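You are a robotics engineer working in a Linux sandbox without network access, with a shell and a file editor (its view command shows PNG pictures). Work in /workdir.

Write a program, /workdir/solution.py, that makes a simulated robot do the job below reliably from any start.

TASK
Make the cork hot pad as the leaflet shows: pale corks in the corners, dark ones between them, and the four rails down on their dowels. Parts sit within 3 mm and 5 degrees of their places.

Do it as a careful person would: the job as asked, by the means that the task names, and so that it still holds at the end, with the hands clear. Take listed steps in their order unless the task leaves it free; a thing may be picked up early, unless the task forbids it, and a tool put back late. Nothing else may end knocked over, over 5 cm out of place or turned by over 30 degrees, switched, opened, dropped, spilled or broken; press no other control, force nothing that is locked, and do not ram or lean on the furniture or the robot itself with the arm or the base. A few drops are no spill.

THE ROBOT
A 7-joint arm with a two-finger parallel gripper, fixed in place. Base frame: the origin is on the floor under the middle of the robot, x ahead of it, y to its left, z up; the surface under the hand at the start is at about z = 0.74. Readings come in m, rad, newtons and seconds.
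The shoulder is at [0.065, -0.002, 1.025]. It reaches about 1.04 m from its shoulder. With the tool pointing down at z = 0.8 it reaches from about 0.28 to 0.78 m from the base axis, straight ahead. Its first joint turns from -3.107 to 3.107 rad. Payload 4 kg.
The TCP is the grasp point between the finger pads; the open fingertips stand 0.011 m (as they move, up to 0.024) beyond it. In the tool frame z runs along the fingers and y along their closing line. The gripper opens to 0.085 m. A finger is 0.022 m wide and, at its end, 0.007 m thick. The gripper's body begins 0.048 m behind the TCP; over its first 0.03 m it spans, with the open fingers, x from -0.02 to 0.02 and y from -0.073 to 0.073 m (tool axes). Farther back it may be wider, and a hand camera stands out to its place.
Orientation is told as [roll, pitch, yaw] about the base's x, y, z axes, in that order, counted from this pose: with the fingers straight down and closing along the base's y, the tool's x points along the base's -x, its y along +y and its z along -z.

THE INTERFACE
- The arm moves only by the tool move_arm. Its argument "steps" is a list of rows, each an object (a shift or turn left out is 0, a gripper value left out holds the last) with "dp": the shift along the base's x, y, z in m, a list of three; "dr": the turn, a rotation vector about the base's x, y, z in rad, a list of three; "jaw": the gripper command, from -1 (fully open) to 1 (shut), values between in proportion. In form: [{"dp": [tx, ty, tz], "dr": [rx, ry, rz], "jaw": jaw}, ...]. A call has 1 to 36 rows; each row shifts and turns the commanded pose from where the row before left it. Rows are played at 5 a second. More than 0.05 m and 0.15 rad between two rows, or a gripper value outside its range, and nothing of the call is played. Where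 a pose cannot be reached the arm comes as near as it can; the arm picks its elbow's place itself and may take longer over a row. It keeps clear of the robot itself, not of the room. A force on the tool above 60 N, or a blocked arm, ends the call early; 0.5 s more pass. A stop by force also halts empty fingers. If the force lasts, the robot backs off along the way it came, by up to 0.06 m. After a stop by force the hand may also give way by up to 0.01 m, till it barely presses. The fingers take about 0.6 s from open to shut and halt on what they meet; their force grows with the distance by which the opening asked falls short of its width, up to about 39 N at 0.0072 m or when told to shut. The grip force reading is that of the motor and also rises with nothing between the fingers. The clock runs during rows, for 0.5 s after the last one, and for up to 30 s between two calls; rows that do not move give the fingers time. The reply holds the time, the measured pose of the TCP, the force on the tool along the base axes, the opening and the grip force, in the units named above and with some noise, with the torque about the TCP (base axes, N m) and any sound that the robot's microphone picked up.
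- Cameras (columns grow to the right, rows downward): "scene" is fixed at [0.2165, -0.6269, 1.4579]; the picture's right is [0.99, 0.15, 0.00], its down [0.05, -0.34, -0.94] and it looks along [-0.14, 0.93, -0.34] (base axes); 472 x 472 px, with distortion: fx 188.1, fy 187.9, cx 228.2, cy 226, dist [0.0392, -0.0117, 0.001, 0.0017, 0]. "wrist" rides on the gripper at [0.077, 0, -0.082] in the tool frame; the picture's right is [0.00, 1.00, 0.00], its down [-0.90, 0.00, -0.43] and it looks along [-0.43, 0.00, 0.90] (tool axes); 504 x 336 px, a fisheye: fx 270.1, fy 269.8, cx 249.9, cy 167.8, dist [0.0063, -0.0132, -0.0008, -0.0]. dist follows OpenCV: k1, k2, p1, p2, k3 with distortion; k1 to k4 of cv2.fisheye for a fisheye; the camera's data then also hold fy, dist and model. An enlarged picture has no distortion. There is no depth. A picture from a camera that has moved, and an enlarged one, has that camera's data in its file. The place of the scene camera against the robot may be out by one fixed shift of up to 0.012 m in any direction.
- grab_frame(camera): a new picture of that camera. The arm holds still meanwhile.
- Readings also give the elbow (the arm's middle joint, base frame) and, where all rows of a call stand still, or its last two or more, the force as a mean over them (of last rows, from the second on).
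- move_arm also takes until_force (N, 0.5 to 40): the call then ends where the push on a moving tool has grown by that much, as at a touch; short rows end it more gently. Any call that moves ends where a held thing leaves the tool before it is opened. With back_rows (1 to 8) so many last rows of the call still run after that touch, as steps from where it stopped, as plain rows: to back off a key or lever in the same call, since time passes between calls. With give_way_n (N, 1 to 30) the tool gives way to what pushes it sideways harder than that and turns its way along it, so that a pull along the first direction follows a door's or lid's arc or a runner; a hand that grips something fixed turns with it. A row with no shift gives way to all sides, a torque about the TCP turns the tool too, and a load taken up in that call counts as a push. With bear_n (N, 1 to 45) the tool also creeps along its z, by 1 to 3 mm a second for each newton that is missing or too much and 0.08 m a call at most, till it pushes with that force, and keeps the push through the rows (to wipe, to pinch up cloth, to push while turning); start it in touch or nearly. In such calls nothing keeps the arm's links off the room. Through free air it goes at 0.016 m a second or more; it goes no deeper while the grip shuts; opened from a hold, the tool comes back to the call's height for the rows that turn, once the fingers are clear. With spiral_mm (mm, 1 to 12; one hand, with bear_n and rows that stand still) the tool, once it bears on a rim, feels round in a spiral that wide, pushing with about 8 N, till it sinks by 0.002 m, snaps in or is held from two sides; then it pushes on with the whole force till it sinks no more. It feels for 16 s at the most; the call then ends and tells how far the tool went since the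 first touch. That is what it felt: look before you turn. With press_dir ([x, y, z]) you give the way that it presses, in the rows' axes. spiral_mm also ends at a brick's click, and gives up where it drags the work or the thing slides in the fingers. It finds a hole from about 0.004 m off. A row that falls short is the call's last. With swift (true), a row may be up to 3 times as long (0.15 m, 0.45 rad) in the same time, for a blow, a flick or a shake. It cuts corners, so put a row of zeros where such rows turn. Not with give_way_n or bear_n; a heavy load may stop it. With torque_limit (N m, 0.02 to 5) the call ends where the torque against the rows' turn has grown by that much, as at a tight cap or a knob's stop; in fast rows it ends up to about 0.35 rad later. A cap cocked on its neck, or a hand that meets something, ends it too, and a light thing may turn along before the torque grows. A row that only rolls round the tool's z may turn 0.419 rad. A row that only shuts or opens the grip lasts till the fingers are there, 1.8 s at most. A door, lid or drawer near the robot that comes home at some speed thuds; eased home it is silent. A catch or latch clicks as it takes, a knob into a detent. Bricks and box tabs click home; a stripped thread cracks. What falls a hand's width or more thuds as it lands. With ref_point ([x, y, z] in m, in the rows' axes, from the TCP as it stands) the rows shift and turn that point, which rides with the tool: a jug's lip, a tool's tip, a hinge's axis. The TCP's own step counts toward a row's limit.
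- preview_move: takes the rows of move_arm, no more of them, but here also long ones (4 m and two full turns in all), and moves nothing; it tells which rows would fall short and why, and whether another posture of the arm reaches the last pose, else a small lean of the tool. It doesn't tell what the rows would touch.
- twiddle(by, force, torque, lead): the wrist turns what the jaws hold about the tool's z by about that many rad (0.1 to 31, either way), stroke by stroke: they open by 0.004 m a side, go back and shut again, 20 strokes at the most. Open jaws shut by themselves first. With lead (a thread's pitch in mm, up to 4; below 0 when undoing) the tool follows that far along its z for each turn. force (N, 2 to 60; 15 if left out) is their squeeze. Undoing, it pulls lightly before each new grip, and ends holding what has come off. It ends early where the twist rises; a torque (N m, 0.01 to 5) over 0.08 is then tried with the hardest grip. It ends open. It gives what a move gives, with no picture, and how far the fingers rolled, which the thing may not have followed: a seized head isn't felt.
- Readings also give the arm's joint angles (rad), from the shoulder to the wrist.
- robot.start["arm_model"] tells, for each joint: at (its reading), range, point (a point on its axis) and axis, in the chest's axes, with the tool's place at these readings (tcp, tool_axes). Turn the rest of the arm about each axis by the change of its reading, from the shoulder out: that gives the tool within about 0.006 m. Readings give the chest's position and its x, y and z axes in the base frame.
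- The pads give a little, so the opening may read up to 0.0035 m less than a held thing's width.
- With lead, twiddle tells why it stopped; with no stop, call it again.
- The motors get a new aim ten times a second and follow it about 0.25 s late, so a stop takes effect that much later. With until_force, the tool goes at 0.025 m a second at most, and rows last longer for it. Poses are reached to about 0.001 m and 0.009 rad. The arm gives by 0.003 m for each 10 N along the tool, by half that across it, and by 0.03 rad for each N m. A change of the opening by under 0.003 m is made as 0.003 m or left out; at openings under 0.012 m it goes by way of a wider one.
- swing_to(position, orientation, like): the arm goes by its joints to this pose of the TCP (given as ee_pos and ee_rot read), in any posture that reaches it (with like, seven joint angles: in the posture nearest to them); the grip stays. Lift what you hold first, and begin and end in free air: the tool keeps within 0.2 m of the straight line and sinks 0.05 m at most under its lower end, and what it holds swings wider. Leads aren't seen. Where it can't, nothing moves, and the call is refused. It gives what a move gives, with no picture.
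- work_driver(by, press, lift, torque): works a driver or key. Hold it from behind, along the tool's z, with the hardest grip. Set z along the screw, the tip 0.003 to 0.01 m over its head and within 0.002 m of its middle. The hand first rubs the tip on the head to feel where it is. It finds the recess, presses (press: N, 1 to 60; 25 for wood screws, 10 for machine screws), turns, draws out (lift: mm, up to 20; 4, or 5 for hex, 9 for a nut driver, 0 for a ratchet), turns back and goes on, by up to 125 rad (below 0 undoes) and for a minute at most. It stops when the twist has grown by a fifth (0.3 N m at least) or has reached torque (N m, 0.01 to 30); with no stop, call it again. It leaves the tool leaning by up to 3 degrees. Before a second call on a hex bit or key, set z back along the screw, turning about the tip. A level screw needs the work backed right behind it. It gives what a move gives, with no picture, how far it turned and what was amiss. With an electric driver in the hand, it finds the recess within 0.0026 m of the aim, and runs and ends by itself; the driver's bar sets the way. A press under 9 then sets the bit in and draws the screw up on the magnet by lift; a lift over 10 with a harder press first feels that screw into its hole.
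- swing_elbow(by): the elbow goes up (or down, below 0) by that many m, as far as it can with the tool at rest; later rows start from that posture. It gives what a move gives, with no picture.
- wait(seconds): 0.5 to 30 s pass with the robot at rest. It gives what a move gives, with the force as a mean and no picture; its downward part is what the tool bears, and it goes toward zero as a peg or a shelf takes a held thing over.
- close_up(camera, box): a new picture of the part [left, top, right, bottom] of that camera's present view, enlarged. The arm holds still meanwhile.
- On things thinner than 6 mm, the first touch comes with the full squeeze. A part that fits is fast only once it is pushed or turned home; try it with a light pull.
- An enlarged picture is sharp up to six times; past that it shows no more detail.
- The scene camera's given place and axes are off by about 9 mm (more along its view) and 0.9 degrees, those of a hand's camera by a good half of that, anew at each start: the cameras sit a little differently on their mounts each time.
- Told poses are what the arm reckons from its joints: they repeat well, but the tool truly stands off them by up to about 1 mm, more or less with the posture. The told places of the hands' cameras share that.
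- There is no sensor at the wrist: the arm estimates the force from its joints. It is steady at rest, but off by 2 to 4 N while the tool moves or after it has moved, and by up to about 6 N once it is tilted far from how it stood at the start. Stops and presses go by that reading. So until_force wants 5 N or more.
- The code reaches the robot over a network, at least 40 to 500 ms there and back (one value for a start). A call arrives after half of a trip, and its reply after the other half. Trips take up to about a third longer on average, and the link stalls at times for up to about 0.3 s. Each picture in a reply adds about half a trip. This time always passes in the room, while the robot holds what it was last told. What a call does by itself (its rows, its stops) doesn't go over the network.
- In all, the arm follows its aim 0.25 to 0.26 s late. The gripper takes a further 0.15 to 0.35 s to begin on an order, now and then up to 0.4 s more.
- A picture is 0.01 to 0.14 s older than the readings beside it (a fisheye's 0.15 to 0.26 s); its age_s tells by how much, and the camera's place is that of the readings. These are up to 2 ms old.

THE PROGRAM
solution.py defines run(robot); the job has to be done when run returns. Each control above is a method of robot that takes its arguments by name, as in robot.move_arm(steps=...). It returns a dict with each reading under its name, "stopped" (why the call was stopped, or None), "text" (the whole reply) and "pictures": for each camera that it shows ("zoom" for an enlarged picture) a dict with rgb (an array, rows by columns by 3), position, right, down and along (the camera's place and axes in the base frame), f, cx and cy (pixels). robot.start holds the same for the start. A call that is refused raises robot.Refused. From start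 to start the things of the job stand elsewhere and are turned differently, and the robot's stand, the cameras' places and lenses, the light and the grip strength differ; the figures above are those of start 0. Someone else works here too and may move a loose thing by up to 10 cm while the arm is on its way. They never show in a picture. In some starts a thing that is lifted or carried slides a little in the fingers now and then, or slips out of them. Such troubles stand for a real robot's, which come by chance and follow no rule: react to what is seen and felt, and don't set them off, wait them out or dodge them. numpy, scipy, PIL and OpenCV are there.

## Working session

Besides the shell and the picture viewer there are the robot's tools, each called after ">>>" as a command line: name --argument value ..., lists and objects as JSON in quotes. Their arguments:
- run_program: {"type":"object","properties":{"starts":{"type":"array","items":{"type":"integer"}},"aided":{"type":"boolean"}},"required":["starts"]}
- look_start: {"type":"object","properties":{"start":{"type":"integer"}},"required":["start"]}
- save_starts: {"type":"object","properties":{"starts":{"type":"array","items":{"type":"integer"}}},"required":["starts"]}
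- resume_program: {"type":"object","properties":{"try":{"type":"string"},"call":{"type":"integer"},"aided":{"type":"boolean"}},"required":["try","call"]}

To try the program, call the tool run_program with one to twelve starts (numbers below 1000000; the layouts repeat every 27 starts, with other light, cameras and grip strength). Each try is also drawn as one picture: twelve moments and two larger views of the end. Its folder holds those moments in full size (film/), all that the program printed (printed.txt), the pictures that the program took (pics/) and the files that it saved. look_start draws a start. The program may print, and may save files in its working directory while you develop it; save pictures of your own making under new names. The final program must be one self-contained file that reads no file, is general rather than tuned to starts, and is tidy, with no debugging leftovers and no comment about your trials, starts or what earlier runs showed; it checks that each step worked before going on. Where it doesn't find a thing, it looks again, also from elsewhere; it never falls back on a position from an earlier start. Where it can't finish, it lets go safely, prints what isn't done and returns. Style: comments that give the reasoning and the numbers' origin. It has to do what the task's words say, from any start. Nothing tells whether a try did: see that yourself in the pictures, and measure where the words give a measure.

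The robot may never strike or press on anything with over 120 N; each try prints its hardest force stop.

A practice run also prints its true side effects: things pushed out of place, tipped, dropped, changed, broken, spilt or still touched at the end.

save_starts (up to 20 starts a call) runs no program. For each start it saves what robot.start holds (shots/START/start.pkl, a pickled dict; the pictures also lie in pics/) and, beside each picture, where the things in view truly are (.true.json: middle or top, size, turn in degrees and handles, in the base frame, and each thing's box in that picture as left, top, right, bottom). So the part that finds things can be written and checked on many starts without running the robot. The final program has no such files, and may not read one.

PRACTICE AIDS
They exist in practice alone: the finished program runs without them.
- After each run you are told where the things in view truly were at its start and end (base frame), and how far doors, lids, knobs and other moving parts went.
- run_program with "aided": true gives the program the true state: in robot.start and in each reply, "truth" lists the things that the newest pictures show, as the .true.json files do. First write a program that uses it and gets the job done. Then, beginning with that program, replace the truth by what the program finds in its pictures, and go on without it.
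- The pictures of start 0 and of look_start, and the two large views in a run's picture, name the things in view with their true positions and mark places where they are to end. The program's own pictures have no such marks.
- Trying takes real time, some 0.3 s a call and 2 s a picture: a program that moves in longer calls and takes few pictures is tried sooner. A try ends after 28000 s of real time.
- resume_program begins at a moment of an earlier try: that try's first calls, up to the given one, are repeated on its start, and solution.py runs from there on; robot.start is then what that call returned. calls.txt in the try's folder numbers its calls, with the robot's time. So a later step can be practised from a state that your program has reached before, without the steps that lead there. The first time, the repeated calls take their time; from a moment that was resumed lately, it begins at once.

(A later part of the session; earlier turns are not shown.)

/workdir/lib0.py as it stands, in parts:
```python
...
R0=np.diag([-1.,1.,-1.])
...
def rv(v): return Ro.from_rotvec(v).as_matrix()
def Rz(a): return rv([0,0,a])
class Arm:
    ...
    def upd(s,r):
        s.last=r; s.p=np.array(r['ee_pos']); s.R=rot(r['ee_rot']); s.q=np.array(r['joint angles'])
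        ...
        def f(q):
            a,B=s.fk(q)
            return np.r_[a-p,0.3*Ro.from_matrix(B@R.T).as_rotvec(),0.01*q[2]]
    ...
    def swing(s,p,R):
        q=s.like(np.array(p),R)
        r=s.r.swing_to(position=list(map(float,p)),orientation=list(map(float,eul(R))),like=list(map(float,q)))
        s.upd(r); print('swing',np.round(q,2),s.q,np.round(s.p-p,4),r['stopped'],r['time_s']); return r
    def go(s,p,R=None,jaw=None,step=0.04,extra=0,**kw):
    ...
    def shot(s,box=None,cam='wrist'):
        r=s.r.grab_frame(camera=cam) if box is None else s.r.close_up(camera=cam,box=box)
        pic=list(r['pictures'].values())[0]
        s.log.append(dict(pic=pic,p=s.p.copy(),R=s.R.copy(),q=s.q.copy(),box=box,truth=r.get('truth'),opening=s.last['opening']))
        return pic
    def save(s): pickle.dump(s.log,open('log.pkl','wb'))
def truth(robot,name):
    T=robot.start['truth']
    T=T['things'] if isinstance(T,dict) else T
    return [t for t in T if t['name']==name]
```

```bash
cd /workdir; head -40 runs/005_start3/printed.txt; ls runs/005_start3 runs/005_start3/pics; cat runs/005_start3/calls.txt | cut -c1-200; cat > mm.py <<'E'
import sys,cv2,numpy as np
out,cols,sc=sys.argv[1],int(sys.argv[2]),float(sys.argv[3])
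ims=[cv2.resize(cv2.imread(f),None,fx=sc,fy=sc,interpolation=cv2.INTER_CUBIC if sc>1 else cv2.INTER_AREA) for f in sys.argv[4:]]
H=max(i.shape[0] for i in ims);W=max(i.shape[1] for i in ims)
ims=[cv2.putText(cv2.copyMakeBorder(i,0,H-i.shape[0],0,W-i.shape[1],0),f.split('/')[-1][:-4],(4,14),0,.5,(0,255,0)) for i,f in zip(ims,sys.argv[4:])]
while len(ims)%cols: ims.append(ims[0]*0)
cv2.imwrite(out,np.vstack([np.hstack(ims[i:i+cols]) for i in range(0,len(ims),cols)]))
E
python3 mm.py v/a.png 4 1 $(ls runs/005_start3/pics/*.png | tail -n +3 | head -16)
```

```text
swing [ 0.91  0.73 -0.    1.27 -0.    1.14  1.49] [ 0.932  0.728  0.054  1.274 -0.044  1.138  1.52 ] [ 0.0004 -0.0005 -0.0004] None 2.9
time_s: 2.9
ee_pos: [0.4091, 0.4463, 0.8974]
ee_rot: [0.002, 0.004, -0.749]
ft_force: [-1.2, -0.1, -0.1]
wrist_torque: [0.13, -0.07, 0.03]
opening: 0.0851
finger_force: 0.1
joint angles: [0.932, 0.728, 0.054, 1.274, -0.044, 1.138, 1.52]
elbow: [0.232, 0.2221, 1.3391]
chest position: [-0.0, -0.0001, 1.0249]
chest axes: [[1.0, 0.0, 0.0], [0.0, 1.0, 0.0], [0.0, 0.0, 1.0]]
{'position': array([0.3534, 0.4984, 0.9792]), 'right': array([0.6801, 0.7332, 0.0018]), 'down': array([ 0.6626, -0.6156,  0.4267]), 'along': array([ 0.314 , -0.289 , -0.9044]), 'f': 384.2, 'cx': 247.4, 'cy': 251.4, 'age_s': 0.246} (504, 504, 3)
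go [0.4518 0.4483 0.8978] err mm [-0.3  1.1 -0.3] deg [ 0.01 -0.4  -0.02] None 6.8 [-2.5, -0.3, -0.9] 0.0851 0.0 []
time_s: 6.8
ee_pos: [0.4515, 0.4494, 0.8975]
ee_rot: [-0.005, -0.005, -2.321]
ft_force: [-2.5, -0.3, -0.9]
mean force: [-2.45, -0.1, -0.54]
wrist_torque: [0.2, -0.32, -0.02]
opening: 0.0851
finger_force: 0.0
joint angles: [1.033, 0.819, 0.391, 1.136, -0.302, 1.246, 0.162]
elbow: [0.2231, 0.262, 1.311]
joints allow a turn about the tool's z of: [3.665, -3.491]
chest position: [-0.0, -0.0001, 1.0249]
chest axes: [[1.0, 0.0, 0.0], [0.0, 1.0, 0.0], [0.0, 0.0, 1.0]]
{'position': array([0.5052, 0.5052, 0.9788]), 'right': array([ 0.7322, -0.681 , -0.0042]), 'down': array([-0.6122, -0.6609,  0.4342]), 'along': array([-0.2984, -0.3154, -0.9008]), 'f': 384.2, 'cx': 247.4, 'cy': 251.4, 'age_s': 0.244} (504, 504, 3)
go [0.4079 0.4012 0.847 ] err mm [ 0.4 -0.3  1.1] deg [0.14 0.15 0.48] None 9.4 [-2.5, -2.2, 1.1] 0.0851 0.1 []
time_s: 9.4
ee_pos: [0.4083, 0.4009, 0.8481]
ee_rot: [0.004, 0.44, -2.328]
ft_force: [-2.5, -2.2, 1.1]
mean force: [-2.57, -1.86, 0.75]
wrist_torque: [0.24, -0.04, 0.09]
opening: 0.0851
finger_force: 0.1
joint angles: [1.147, 0.562, 0.387, 1.993, -0.812, 0.25, 0.71]
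elbow: [0.1591, 0.2038, 1.3798]
joints allow a turn about the tool's z of: [4.189, -4.189]
runs/005_start3:
calls.txt
film
film.png
log.pkl
pics
printed.txt
solution.py

runs/005_start3/pics:
000_scene.json
000_scene.png
000_wrist.json
000_wrist.png
002_wrist.json
002_wrist.png
003_zoom.json
003_zoom.png
004_zoom.json
004_zoom.png
005_zoom.json
005_zoom.png
008_wrist.json
008_wrist.png
009_zoom.json
009_zoom.png
010_zoom.json
010_zoom.png
011_zoom.json
011_zoom.png
013_wrist.json
013_wrist.png
014_zoom.json
014_zoom.png
015_zoom.json
015_zoom.png
016_zoom.json
016_zoom.png
019_wrist.json
019_wrist.png
020_zoom.json
020_zoom.png
021_zoom.json
021_zoom.png
022_zoom.json
022_zoom.png
026_wrist.json
026_wrist.png
027_zoom.json
027_zoom.png
1 2.9 s swing_to
2 3.0 s grab_frame
3 3.2 s close_up
4 3.3 s close_up
5 3.4 s close_up
6 6.8 s move_arm
7 6.9 s grab_frame
8 7.0 s close_up
9 7.2 s close_up
10 7.3 s close_up
11 9.4 s move_arm
12 9.5 s grab_frame
13 9.6 s close_up
14 9.7 s close_up
15 9.8 s close_up
16 13.2 s move_arm
17 13.3 s grab_frame
18 13.5 s close_up
19 13.6 s close_up
20 13.7 s close_up
21 15.7 s move_arm
22 28.1 s swing_to
23 28.2 s grab_frame
24 28.3 s close_up
```

View /workdir/v/a.png

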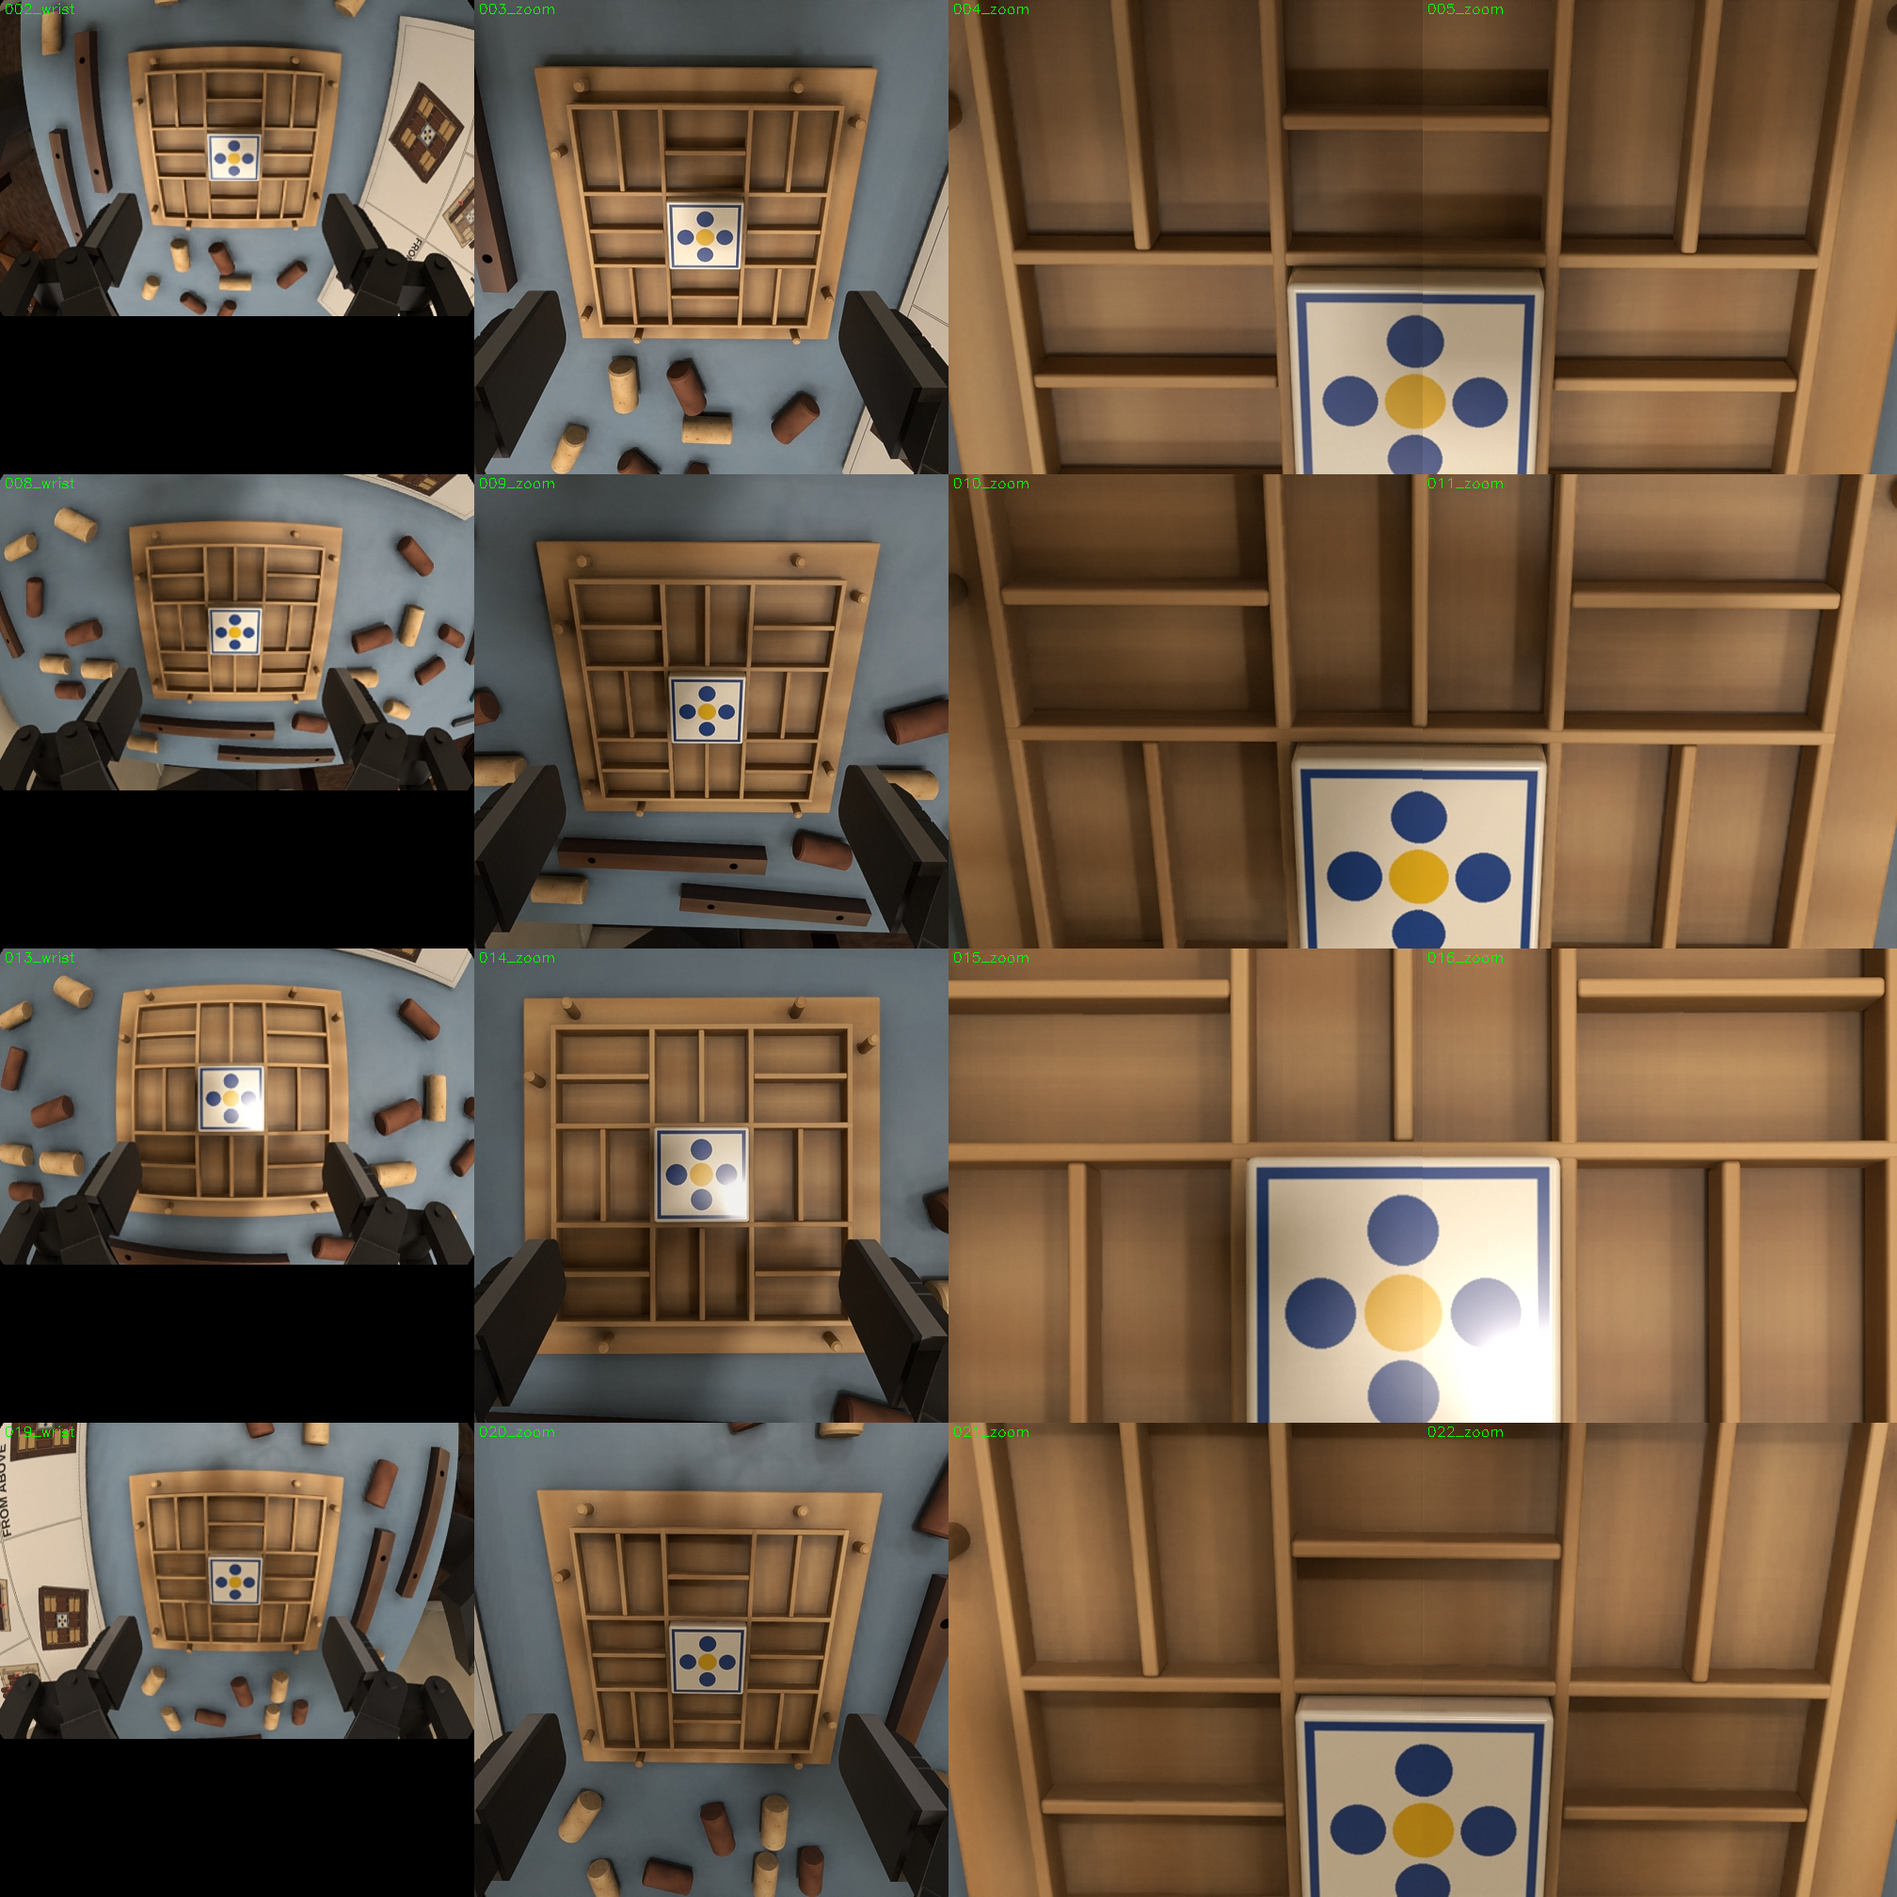

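```bash
cd /workdir; python3 mm.py v/a.png 2 2 runs/005_start3/pics/026_wrist.png runs/005_start3/pics/027_zoom.png; python3 mm.py v/b.png 1 3 runs/005_start3/pics/014_zoom.png
```

```text
(no output)
```

View /workdir/v/a.png

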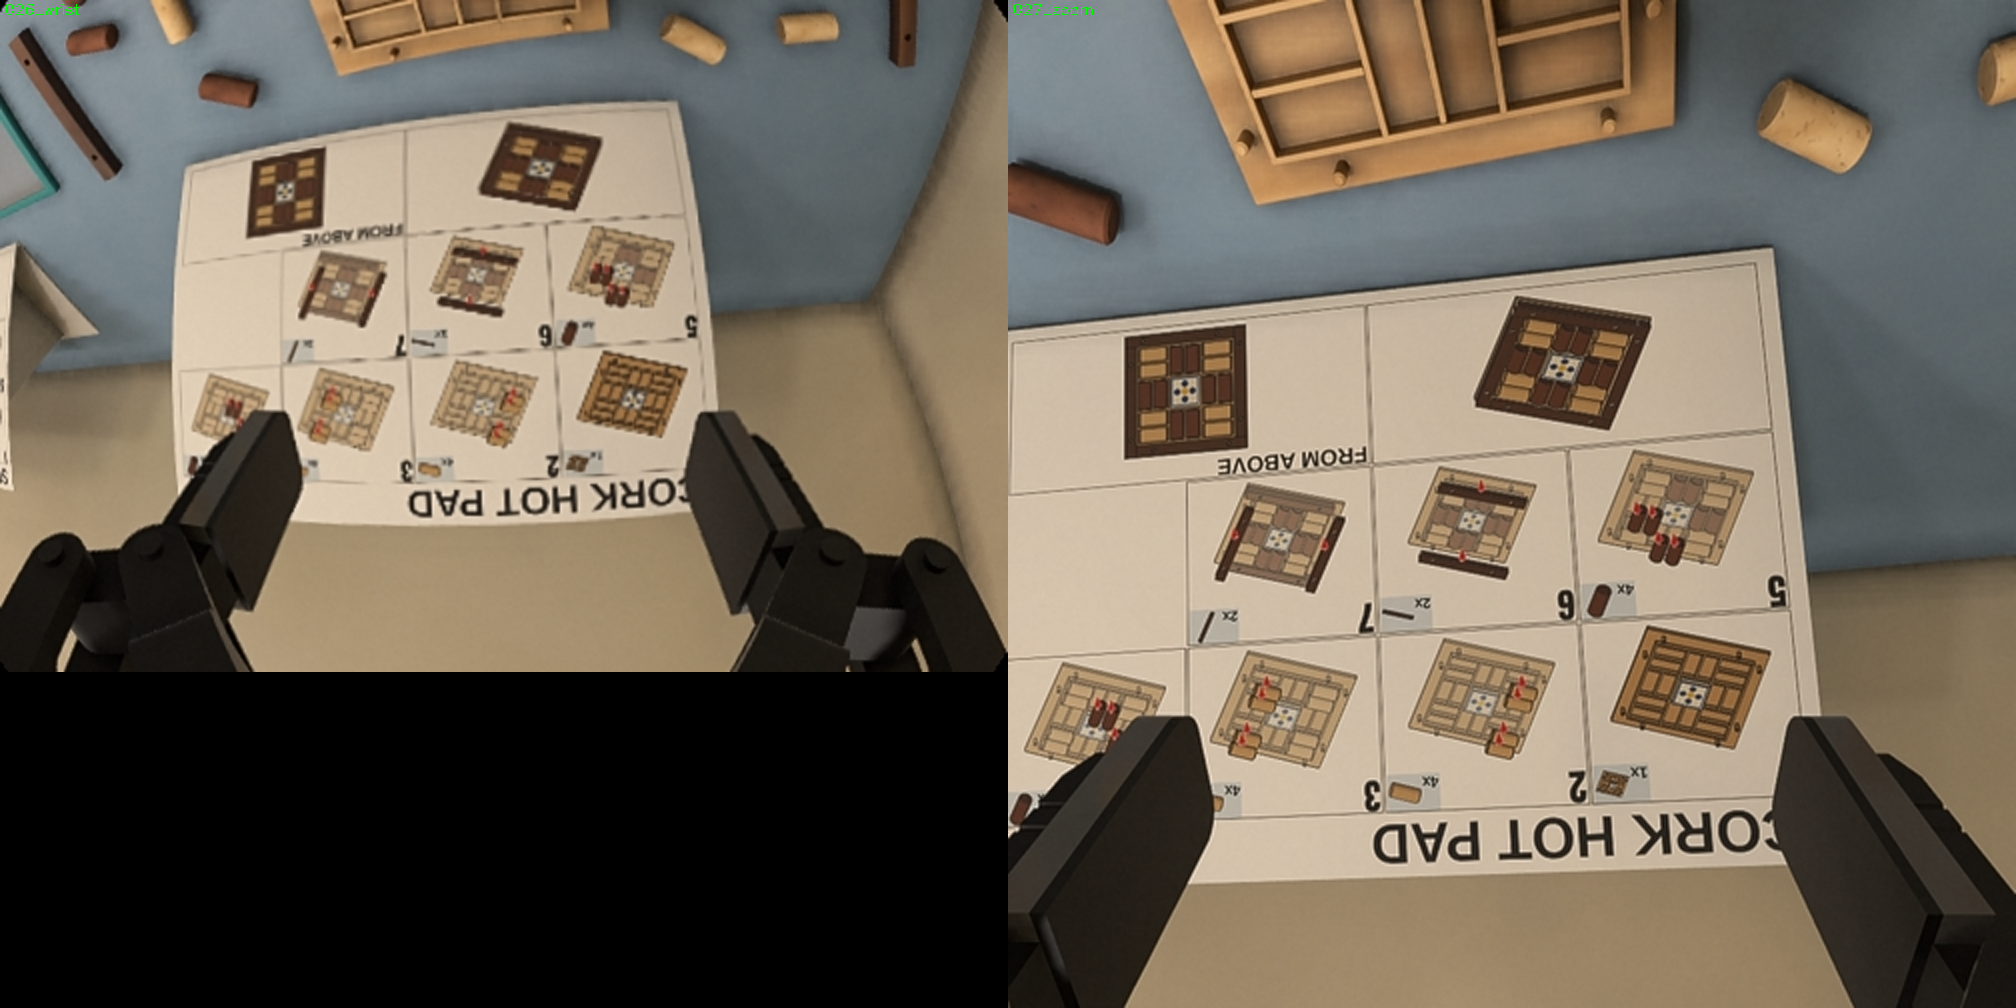

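View /workdir/v/b.png

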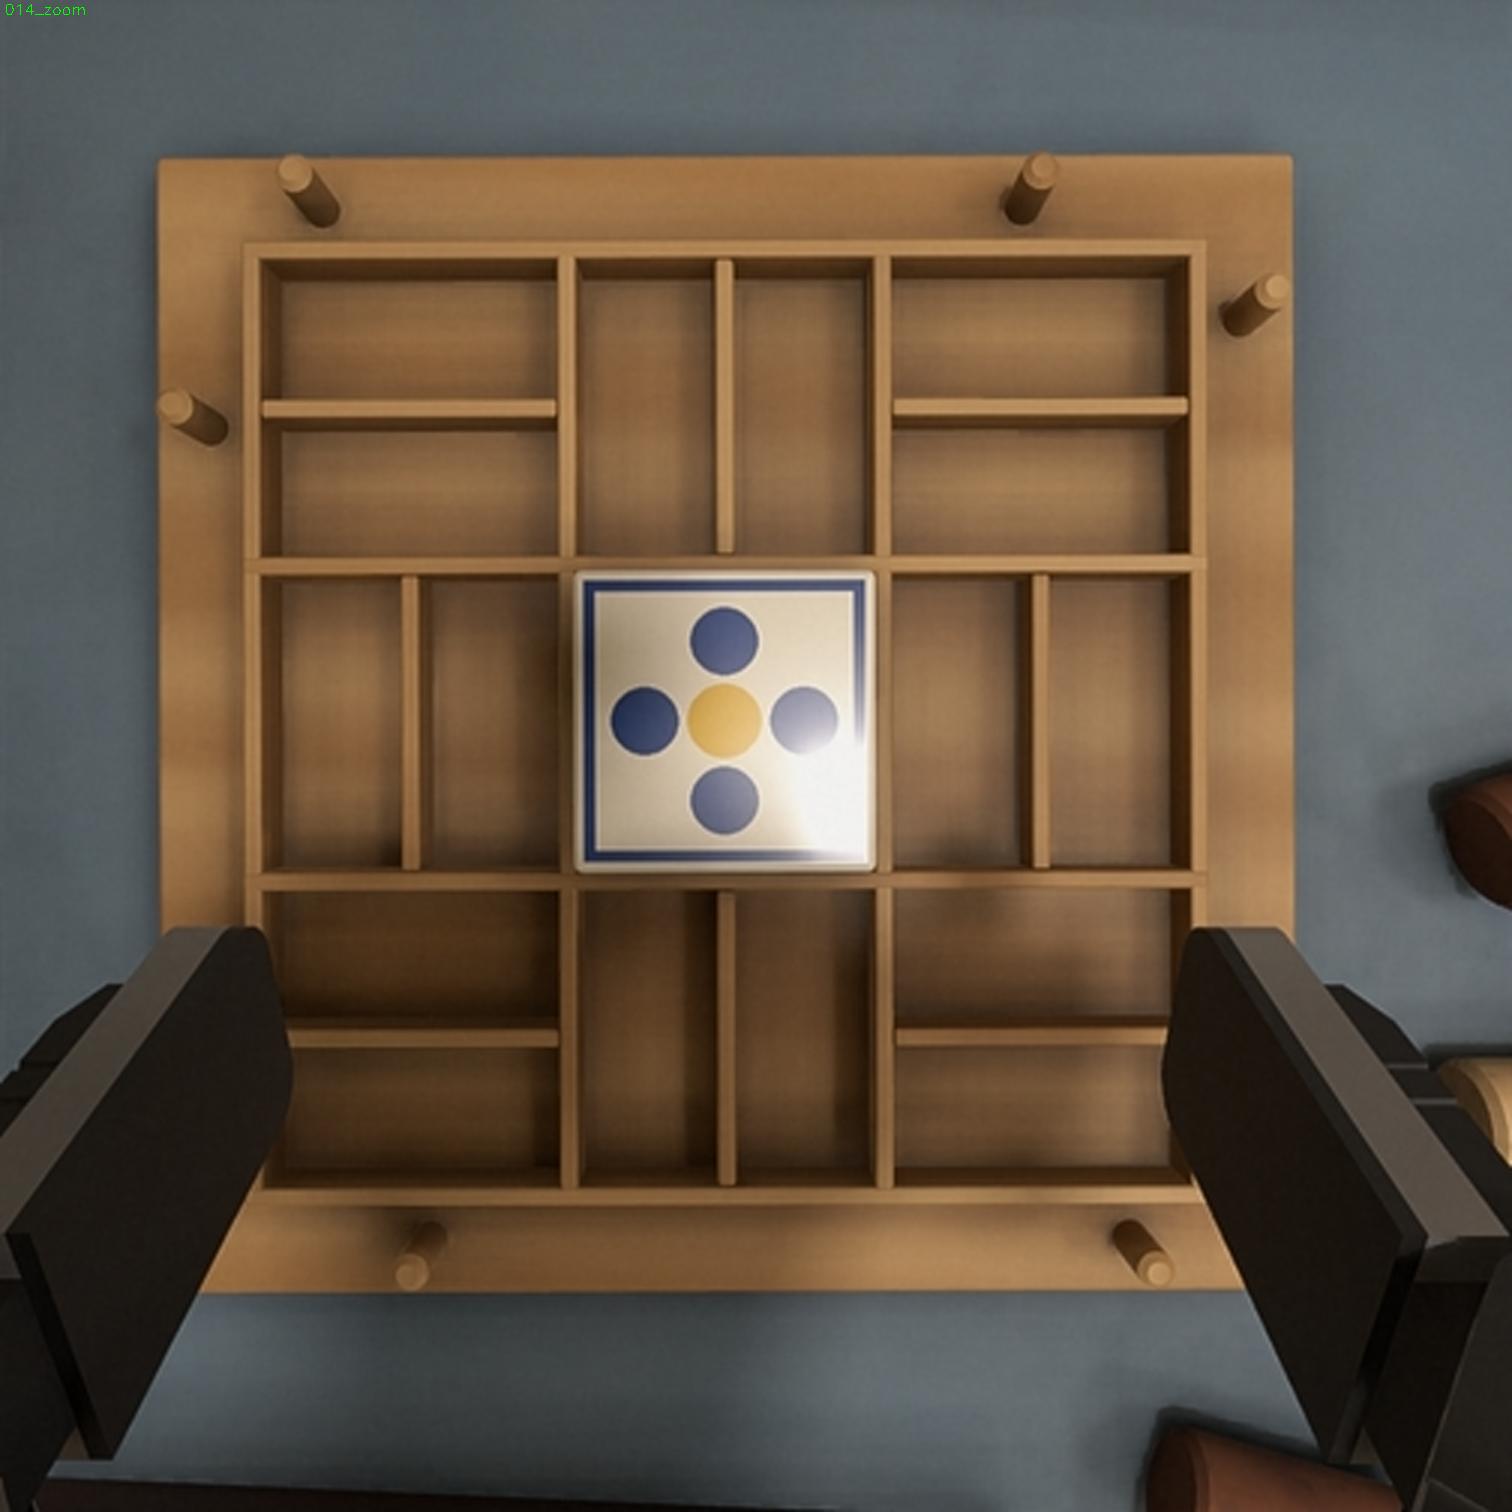

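```bash
cd /workdir; cat > x2.py <<'E'
def zoom_at(A,X,half):
    pic=A.r.start['pictures']['wrist']
    c=A.p+A.R@np.array([0.077,0,-0.082]); Rc=A.R@np.array([[0,1,0],[-0.9027,0,-0.4301],[-0.4301,0,0.9027]]).T
    v=Rc.T@(np.array(X)-c); th=np.arctan2(np.hypot(v[0],v[1]),v[2]); u=v[:2]/np.hypot(v[0],v[1])*th*270+[250,168]
    return A.shot([int(max(0,u[0]-half)),int(max(0,u[1]-half)),int(min(504,u[0]+half)),int(min(336,u[1]+half))])
def run(robot):
    A=Arm(robot)
    b=truth(robot,'hot pad base')[0]
    c=np.array(b['centre']); by=np.radians(b['yaw'])
    def view(target,yaw,dist,lean=0):
        R=Rz(yaw)@rv([0,lean,0])@R0
        along=R@np.array([-0.43,0,0.903])
        return target-along*dist-R@np.array([0.077,0,-0.082]),R
    p,R=view(c,by,0.25,0); A.swing(p,R)
    A.shot([0,0,504,336])
    # repeatability
    for i in range(4): A.go(p,R,extra=2)
    for i in range(3):
        r=robot.move_arm(steps=[{'dp':[0,0,0]}]*2); A.upd(r); print('still',np.round((A.p-p)*1e3,1),r['ee_rot'])
    for d in (0.0002,0.0002,0.0005,0.0005,0.001,0.001,-0.0005,-0.0005,-0.0005,-0.001):
        r=robot.move_arm(steps=[{'dp':[d,0,0]},{'dp':[0,0,0]}]); A.upd(r); print('step',d,np.round((A.p-p)*1e3,1),r['ee_rot'])
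    for d in (0.002,0.002,0.004,-0.004,-0.004):
        r=robot.move_arm(steps=[{'dr':[0,0,d]},{'dp':[0,0,0]}]); A.upd(r); print('turn',d,np.round((A.p-p)*1e3,1),r['ee_rot'])
    # scene view of the hand
    sc=robot.start['pictures']['scene']
    def scene_zoom(X,half):
        v=np.array([sc['right'],sc['down'],sc['along']])@(X-sc['position']); u=v[:2]/v[2]*sc['f']+[sc['cx'],sc['cy']]
        A.shot([int(u[0]-half),int(u[1]-half),int(u[0]+half),int(u[1]+half)],cam='scene')
    scene_zoom(A.p+[0,0,0.1],70)
    for k,(dy,dist,lean) in enumerate([(0,0.2,-0.45),(-60,0.22,0),(-120,0.22,0.2),(-180,0.2,-0.45)]):
        p,R=view(c+[0,0,0.014],by+np.radians(dy),dist,lean)
        A.go(p+[0,0,0.0],R,extra=3)
        A.shot([102,18,402,318]); zoom_at(A,c+[0,0,0.014],45)
        if k in (0,3): zoom_at(A,c+Rz(by)@[(-1 if k==0 else 1)*0.089,(1 if k==0 else -1)*0.051,0],40)
        if k==1: scene_zoom(A.p+[0,0,0.1],70)
    r=truth(robot,'frame rail')[0]; rc=np.array(r['centre']); ry=np.radians(r['yaw'])
    p,R=view(rc,by-np.radians(90),0.18,0.44); A.go(A.p+[0,0,0.05]); A.go(p,R,extra=3)
    A.shot([102,18,402,318]); zoom_at(A,rc+Rz(ry)@[0.06,0,0.008],42); zoom_at(A,rc+Rz(ry)@[-0.06,0,0.008],42)
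    p,R=view(rc+Rz(ry)@[0.06,0,0.008],by-np.radians(90),0.16,0.44); A.go(p,R,extra=3);zoom_at(A,rc+Rz(ry)@[0.06,0,0.008],42)
    r=truth(robot,'pale wine cork')[1]; rc=np.array(r['centre'])
    p,R=view(rc,by-np.radians(90),0.17,0.44); A.go(p,R,extra=3);zoom_at(A,rc,50)
    A.go(A.p+[0,0,0.1],Rz(by-np.radians(90))@R0)
    for j in (-0.5,-0.2,0,0.2,0.5,0.8,1,-1):
        A.go(A.p,jaw=j,extra=5); A.shot([160,156,340,336])
    A.save()
E
cat lib0.py x2.py > solution.py
```

```text
(no output)
```

>>> run_program --starts '[2]' --aided true

```text
start 2: the program ran to its end; ended at 86 s after 66 calls; force stops 0; side effects: none; picture: runs/006_start2/film.png
truly, at the start (base frame, m): hot pad base middle [0.517, 0.451, 0.754], turned -42.0 degrees; frame rail middle [0.418, 0.328, 0.748], turned -38.0 degrees; frame rail middle [0.341, 0.31, 0.748], turned -49.0 degrees; frame rail middle [0.277, 0.728, 0.748], turned 45.0 degrees; frame rail middle [0.72, 0.173, 0.748], turned 36.0 degrees; pale wine cork middle [0.662, 0.23, 0.751], turned -41.0 degrees; pale wine cork middle [0.348, 0.5, 0.751], turned -29.0 degrees; pale wine cork middle [0.411, 0.645, 0.751], turned -146.0 degrees; pale wine cork middle [0.557, 0.115, 0.751], turned -31.0 degrees; pale wine cork middle [0.215, 0.472, 0.751], turned -51.0 degrees; pale wine cork middle [0.3, 0.468, 0.751], turned -16.0 degrees; pale wine cork middle [0.472, 0.62, 0.751], turned 1.0 degrees; pale wine cork middle [0.576, 0.272, 0.751], turned -56.0 degrees; dark wine cork middle [0.75, 0.309, 0.751], turned -34.0 degrees; dark wine cork middle [0.393, 0.537, 0.751], turned -35.0 degrees; dark wine cork middle [0.234, 0.396, 0.751], turned -44.0 degrees
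truly, at the end (base frame, m): hot pad base middle [0.517, 0.451, 0.754], turned -42.0 degrees; frame rail middle [0.418, 0.328, 0.748], turned -38.0 degrees; frame rail middle [0.341, 0.31, 0.748], turned -49.0 degrees; frame rail middle [0.277, 0.728, 0.748], turned 45.0 degrees; frame rail middle [0.72, 0.173, 0.748], turned 36.0 degrees; pale wine cork middle [0.662, 0.23, 0.751], turned -41.0 degrees; pale wine cork middle [0.348, 0.5, 0.751], turned -29.0 degrees; pale wine cork middle [0.411, 0.645, 0.751], turned -146.0 degrees; pale wine cork middle [0.557, 0.115, 0.751], turned -31.0 degrees; pale wine cork middle [0.215, 0.472, 0.751], turned -51.0 degrees; pale wine cork middle [0.3, 0.468, 0.751], turned -16.0 degrees; pale wine cork middle [0.472, 0.62, 0.751], turned 1.0 degrees; pale wine cork middle [0.576, 0.272, 0.751], turned -56.0 degrees; dark wine cork middle [0.75, 0.309, 0.751], turned -34.0 degrees; dark wine cork middle [0.393, 0.537, 0.751], turned -35.0 degrees; dark wine cork middle [0.234, 0.396, 0.751], turned -44.0 degrees
, 0.009, -0.734]
step 0.0005 [ 0.6 -0.2  0.5] [0.004, 0.009, -0.734]
step 0.001 [2.3 0.3 0.8] [0.004, 0.009, -0.734]
step 0.001 [ 3.  -0.7  0.7] [0.004, 0.009, -0.734]
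step -0.0005 [ 3.  -0.7  0.6] [0.004, 0.009, -0.734]
step -0.0005 [ 2.3 -0.2  0.8] [0.004, 0.009, -0.734]
step -0.0005 [ 2.3 -0.2  0.8] [0.004, 0.009, -0.734]
step -0.001 [ 0.7 -0.4  0.5] [0.004, 0.009, -0.734]
turn 0.002 [ 0.7 -0.5  0.1] [0.004, 0.009, -0.734]
turn 0.002 [ 0.7 -0.5  0.2] [0.004, 0.009, -0.724]
turn 0.004 [ 0.7 -0.5  0.2] [0.004, 0.009, -0.724]
turn -0.004 [ 0.8 -0.5  0.2] [0.003, 0.009, -0.726]
turn -0.004 [ 0.7 -0.5  0.2] [0.003, 0.009, -0.733]
go [0.4791 0.4851 0.8529] err mm [-0.   0.5  0.1] deg [ 0.   -0.    0.11] None 34.5 [-0.6, -0.6, -0.8] 0.0851 0.1 []
go [0.5207 0.4682 0.8847] err mm [-0.5  0.5  0.2] deg [ 0.32  0.11 -0.19] None 38.9 [-0.2, 1.2, -0.6] 0.0851 0.0 []
go [0.5114 0.4492 0.8858] err mm [ 0.3 -0.3 -0.8] deg [-0.18  0.18 -0.33] None 43.3 [0.1, 1.7, -1.1] 0.0851 0.1 []
go [0.5549 0.4169 0.8529] err mm [ 0.2 -0.1 -0.5] deg [-0.04 -0.43  0.08] None 47.4 [2.1, 1.7, 1.9] 0.0851 0.1 []
go [0.5551 0.4168 0.9024] err mm [-0.2  0.   0.5] deg [ 0.15  0.17 -0.  ] None 49.9 [0.7, 1.6, -0.4] 0.0851 0.1 []
go [0.3953 0.3028 0.821 ] err mm [-0.6 -0.5 -0.5] deg [-0.09  0.08  0.12] None 53.9 [0.5, 1.3, 0.7] 0.0851 0.0 []
go [0.4425 0.2658 0.809 ] err mm [0.2 0.3 0.7] deg [-0.09  0.08  0.12] None 57.0 [-0.4, 0.9, -0.1] 0.0851 0.1 []
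go [0.3253 0.4747 0.814 ] err mm [-0.4 -0.4 -0.4] deg [ 0.26 -0.23  0.18] None 60.0 [1.4, 1.0, 1.2] 0.0851 0.1 []
go [0.3249 0.4743 0.9136] err mm [-0.3  0.1  0.5] deg [-0.3   0.27 -0.39] None 62.2 [0.4, 0.7, -1.1] 0.0851 0.1 []
go [0.3246 0.4744 0.9141] err mm [ 0.1  0.1 -0.1] deg [0. 0. 0.] None 64.6 [0.6, 0.5, -1.1] 0.0644 0.2 []
go [0.3247 0.4745 0.914 ] err mm [ 0.  -0.1  0. ] deg [0. 0. 0.] None 67.4 [0.5, 0.5, -1.0] 0.0512 0.0 []
go [0.3247 0.4744 0.914 ] err mm [0.  0.1 0. ] deg [0. 0. 0.] None 70.3 [0.7, 0.5, -0.9] 0.0423 0.1 []
go [0.3247 0.4745 0.914 ] err mm [ 0.  -0.1  0. ] deg [0. 0. 0.] None 73.1 [0.6, 0.6, -0.9] 0.0344 0.0 []
go [0.3247 0.4744 0.914 ] err mm [0.  0.1 0. ] deg [0. 0. 0.] None 76.0 [0.7, 0.6, -1.0] 0.0213 0.1 []
go [0.3247 0.4745 0.914 ] err mm [0. 0. 0.] deg [0. 0. 0.] None 78.8 [0.5, 0.7, -1.1] 0.0084 0.1 []
go [0.3247 0.4745 0.914 ] err mm [0. 0. 0.] deg [0. 0. 0.] None 81.8 [0.7, 0.4, -0.9] 0.0 23.7 []
go [0.3247 0.4745 0.914 ] err mm [0. 0. 0.] deg [ 0.09 -0.08 -0.  ] None 85.0 [0.6, 0.6, -0.9] 0.0851 0.0 []
```

```bash
cd /workdir; head -26 runs/006_start2/printed.txt; ls runs/006_start2/pics/*.png | wc -l; python3 mm.py v/a.png 4 1 $(ls runs/006_start2/pics/*.png | tail -n +3 | head -16); python3 mm.py v/b.png 4 1 $(ls runs/006_start2/pics/*.png | tail -n +19)
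```

```text
swing [ 0.82  0.92 -0.    0.88  0.    1.34  1.58] [ 0.815  0.927 -0.028  0.871  0.026  1.349  1.571] [-0.0001  0.0003  0.0001] None 4.3
go [0.4943 0.4714 0.8978] err mm [-0.1 -0.1  0. ] deg [-0.21  0.19 -0.  ] None 6.1 [-0.2, 0.4, 0.3] 0.0851 0.0 []
go [0.4943 0.4714 0.8978] err mm [ 0.3 -0.  -0.3] deg [ 0.2  -0.03  0.06] None 7.5 [0.4, 0.6, 0.1] 0.0851 0.1 []
go [0.4943 0.4714 0.8978] err mm [ 0.2 -0.  -0.2] deg [ 0.2  -0.03  0.06] None 8.9 [0.5, 0.4, -0.2] 0.0851 0.2 []
go [0.4943 0.4714 0.8978] err mm [-0.2  0.4  0.5] deg [-0.52 -0.23  0.06] None 10.3 [0.1, 0.4, 0.3] 0.0851 0.1 []
still [-0.2  0.3  0.4] [0.004, 0.009, -0.734]
still [-0.2  0.3  0.4] [0.004, 0.009, -0.734]
still [-0.2  0.3  0.4] [0.004, 0.009, -0.734]
step 0.0002 [-0.2  0.3  0.4] [0.004, 0.009, -0.734]
step 0.0002 [-0.2  0.3  0.4] [0.004, 0.009, -0.734]
step 0.0005 [ 0.6 -0.2  0.4] [0.004, 0.009, -0.734]
step 0.0005 [ 0.6 -0.2  0.5] [0.004, 0.009, -0.734]
step 0.001 [2.3 0.3 0.8] [0.004, 0.009, -0.734]
step 0.001 [ 3.  -0.7  0.7] [0.004, 0.009, -0.734]
step -0.0005 [ 3.  -0.7  0.6] [0.004, 0.009, -0.734]
step -0.0005 [ 2.3 -0.2  0.8] [0.004, 0.009, -0.734]
step -0.0005 [ 2.3 -0.2  0.8] [0.004, 0.009, -0.734]
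step -0.001 [ 0.7 -0.4  0.5] [0.004, 0.009, -0.734]
turn 0.002 [ 0.7 -0.5  0.1] [0.004, 0.009, -0.734]
turn 0.002 [ 0.7 -0.5  0.2] [0.004, 0.009, -0.724]
turn 0.004 [ 0.7 -0.5  0.2] [0.004, 0.009, -0.724]
turn -0.004 [ 0.8 -0.5  0.2] [0.003, 0.009, -0.726]
turn -0.004 [ 0.7 -0.5  0.2] [0.003, 0.009, -0.733]
go [0.4791 0.4851 0.8529] err mm [-0.   0.5  0.1] deg [ 0.   -0.    0.11] None 34.5 [-0.6, -0.6, -0.8] 0.0851 0.1 []
go [0.5207 0.4682 0.8847] err mm [-0.5  0.5  0.2] deg [ 0.32  0.11 -0.19] None 38.9 [-0.2, 1.2, -0.6] 0.0851 0.0 []
go [0.5114 0.4492 0.8858] err mm [ 0.3 -0.3 -0.8] deg [-0.18  0.18 -0.33] None 43.3 [0.1, 1.7, -1.1] 0.0851 0.1 []
28
```

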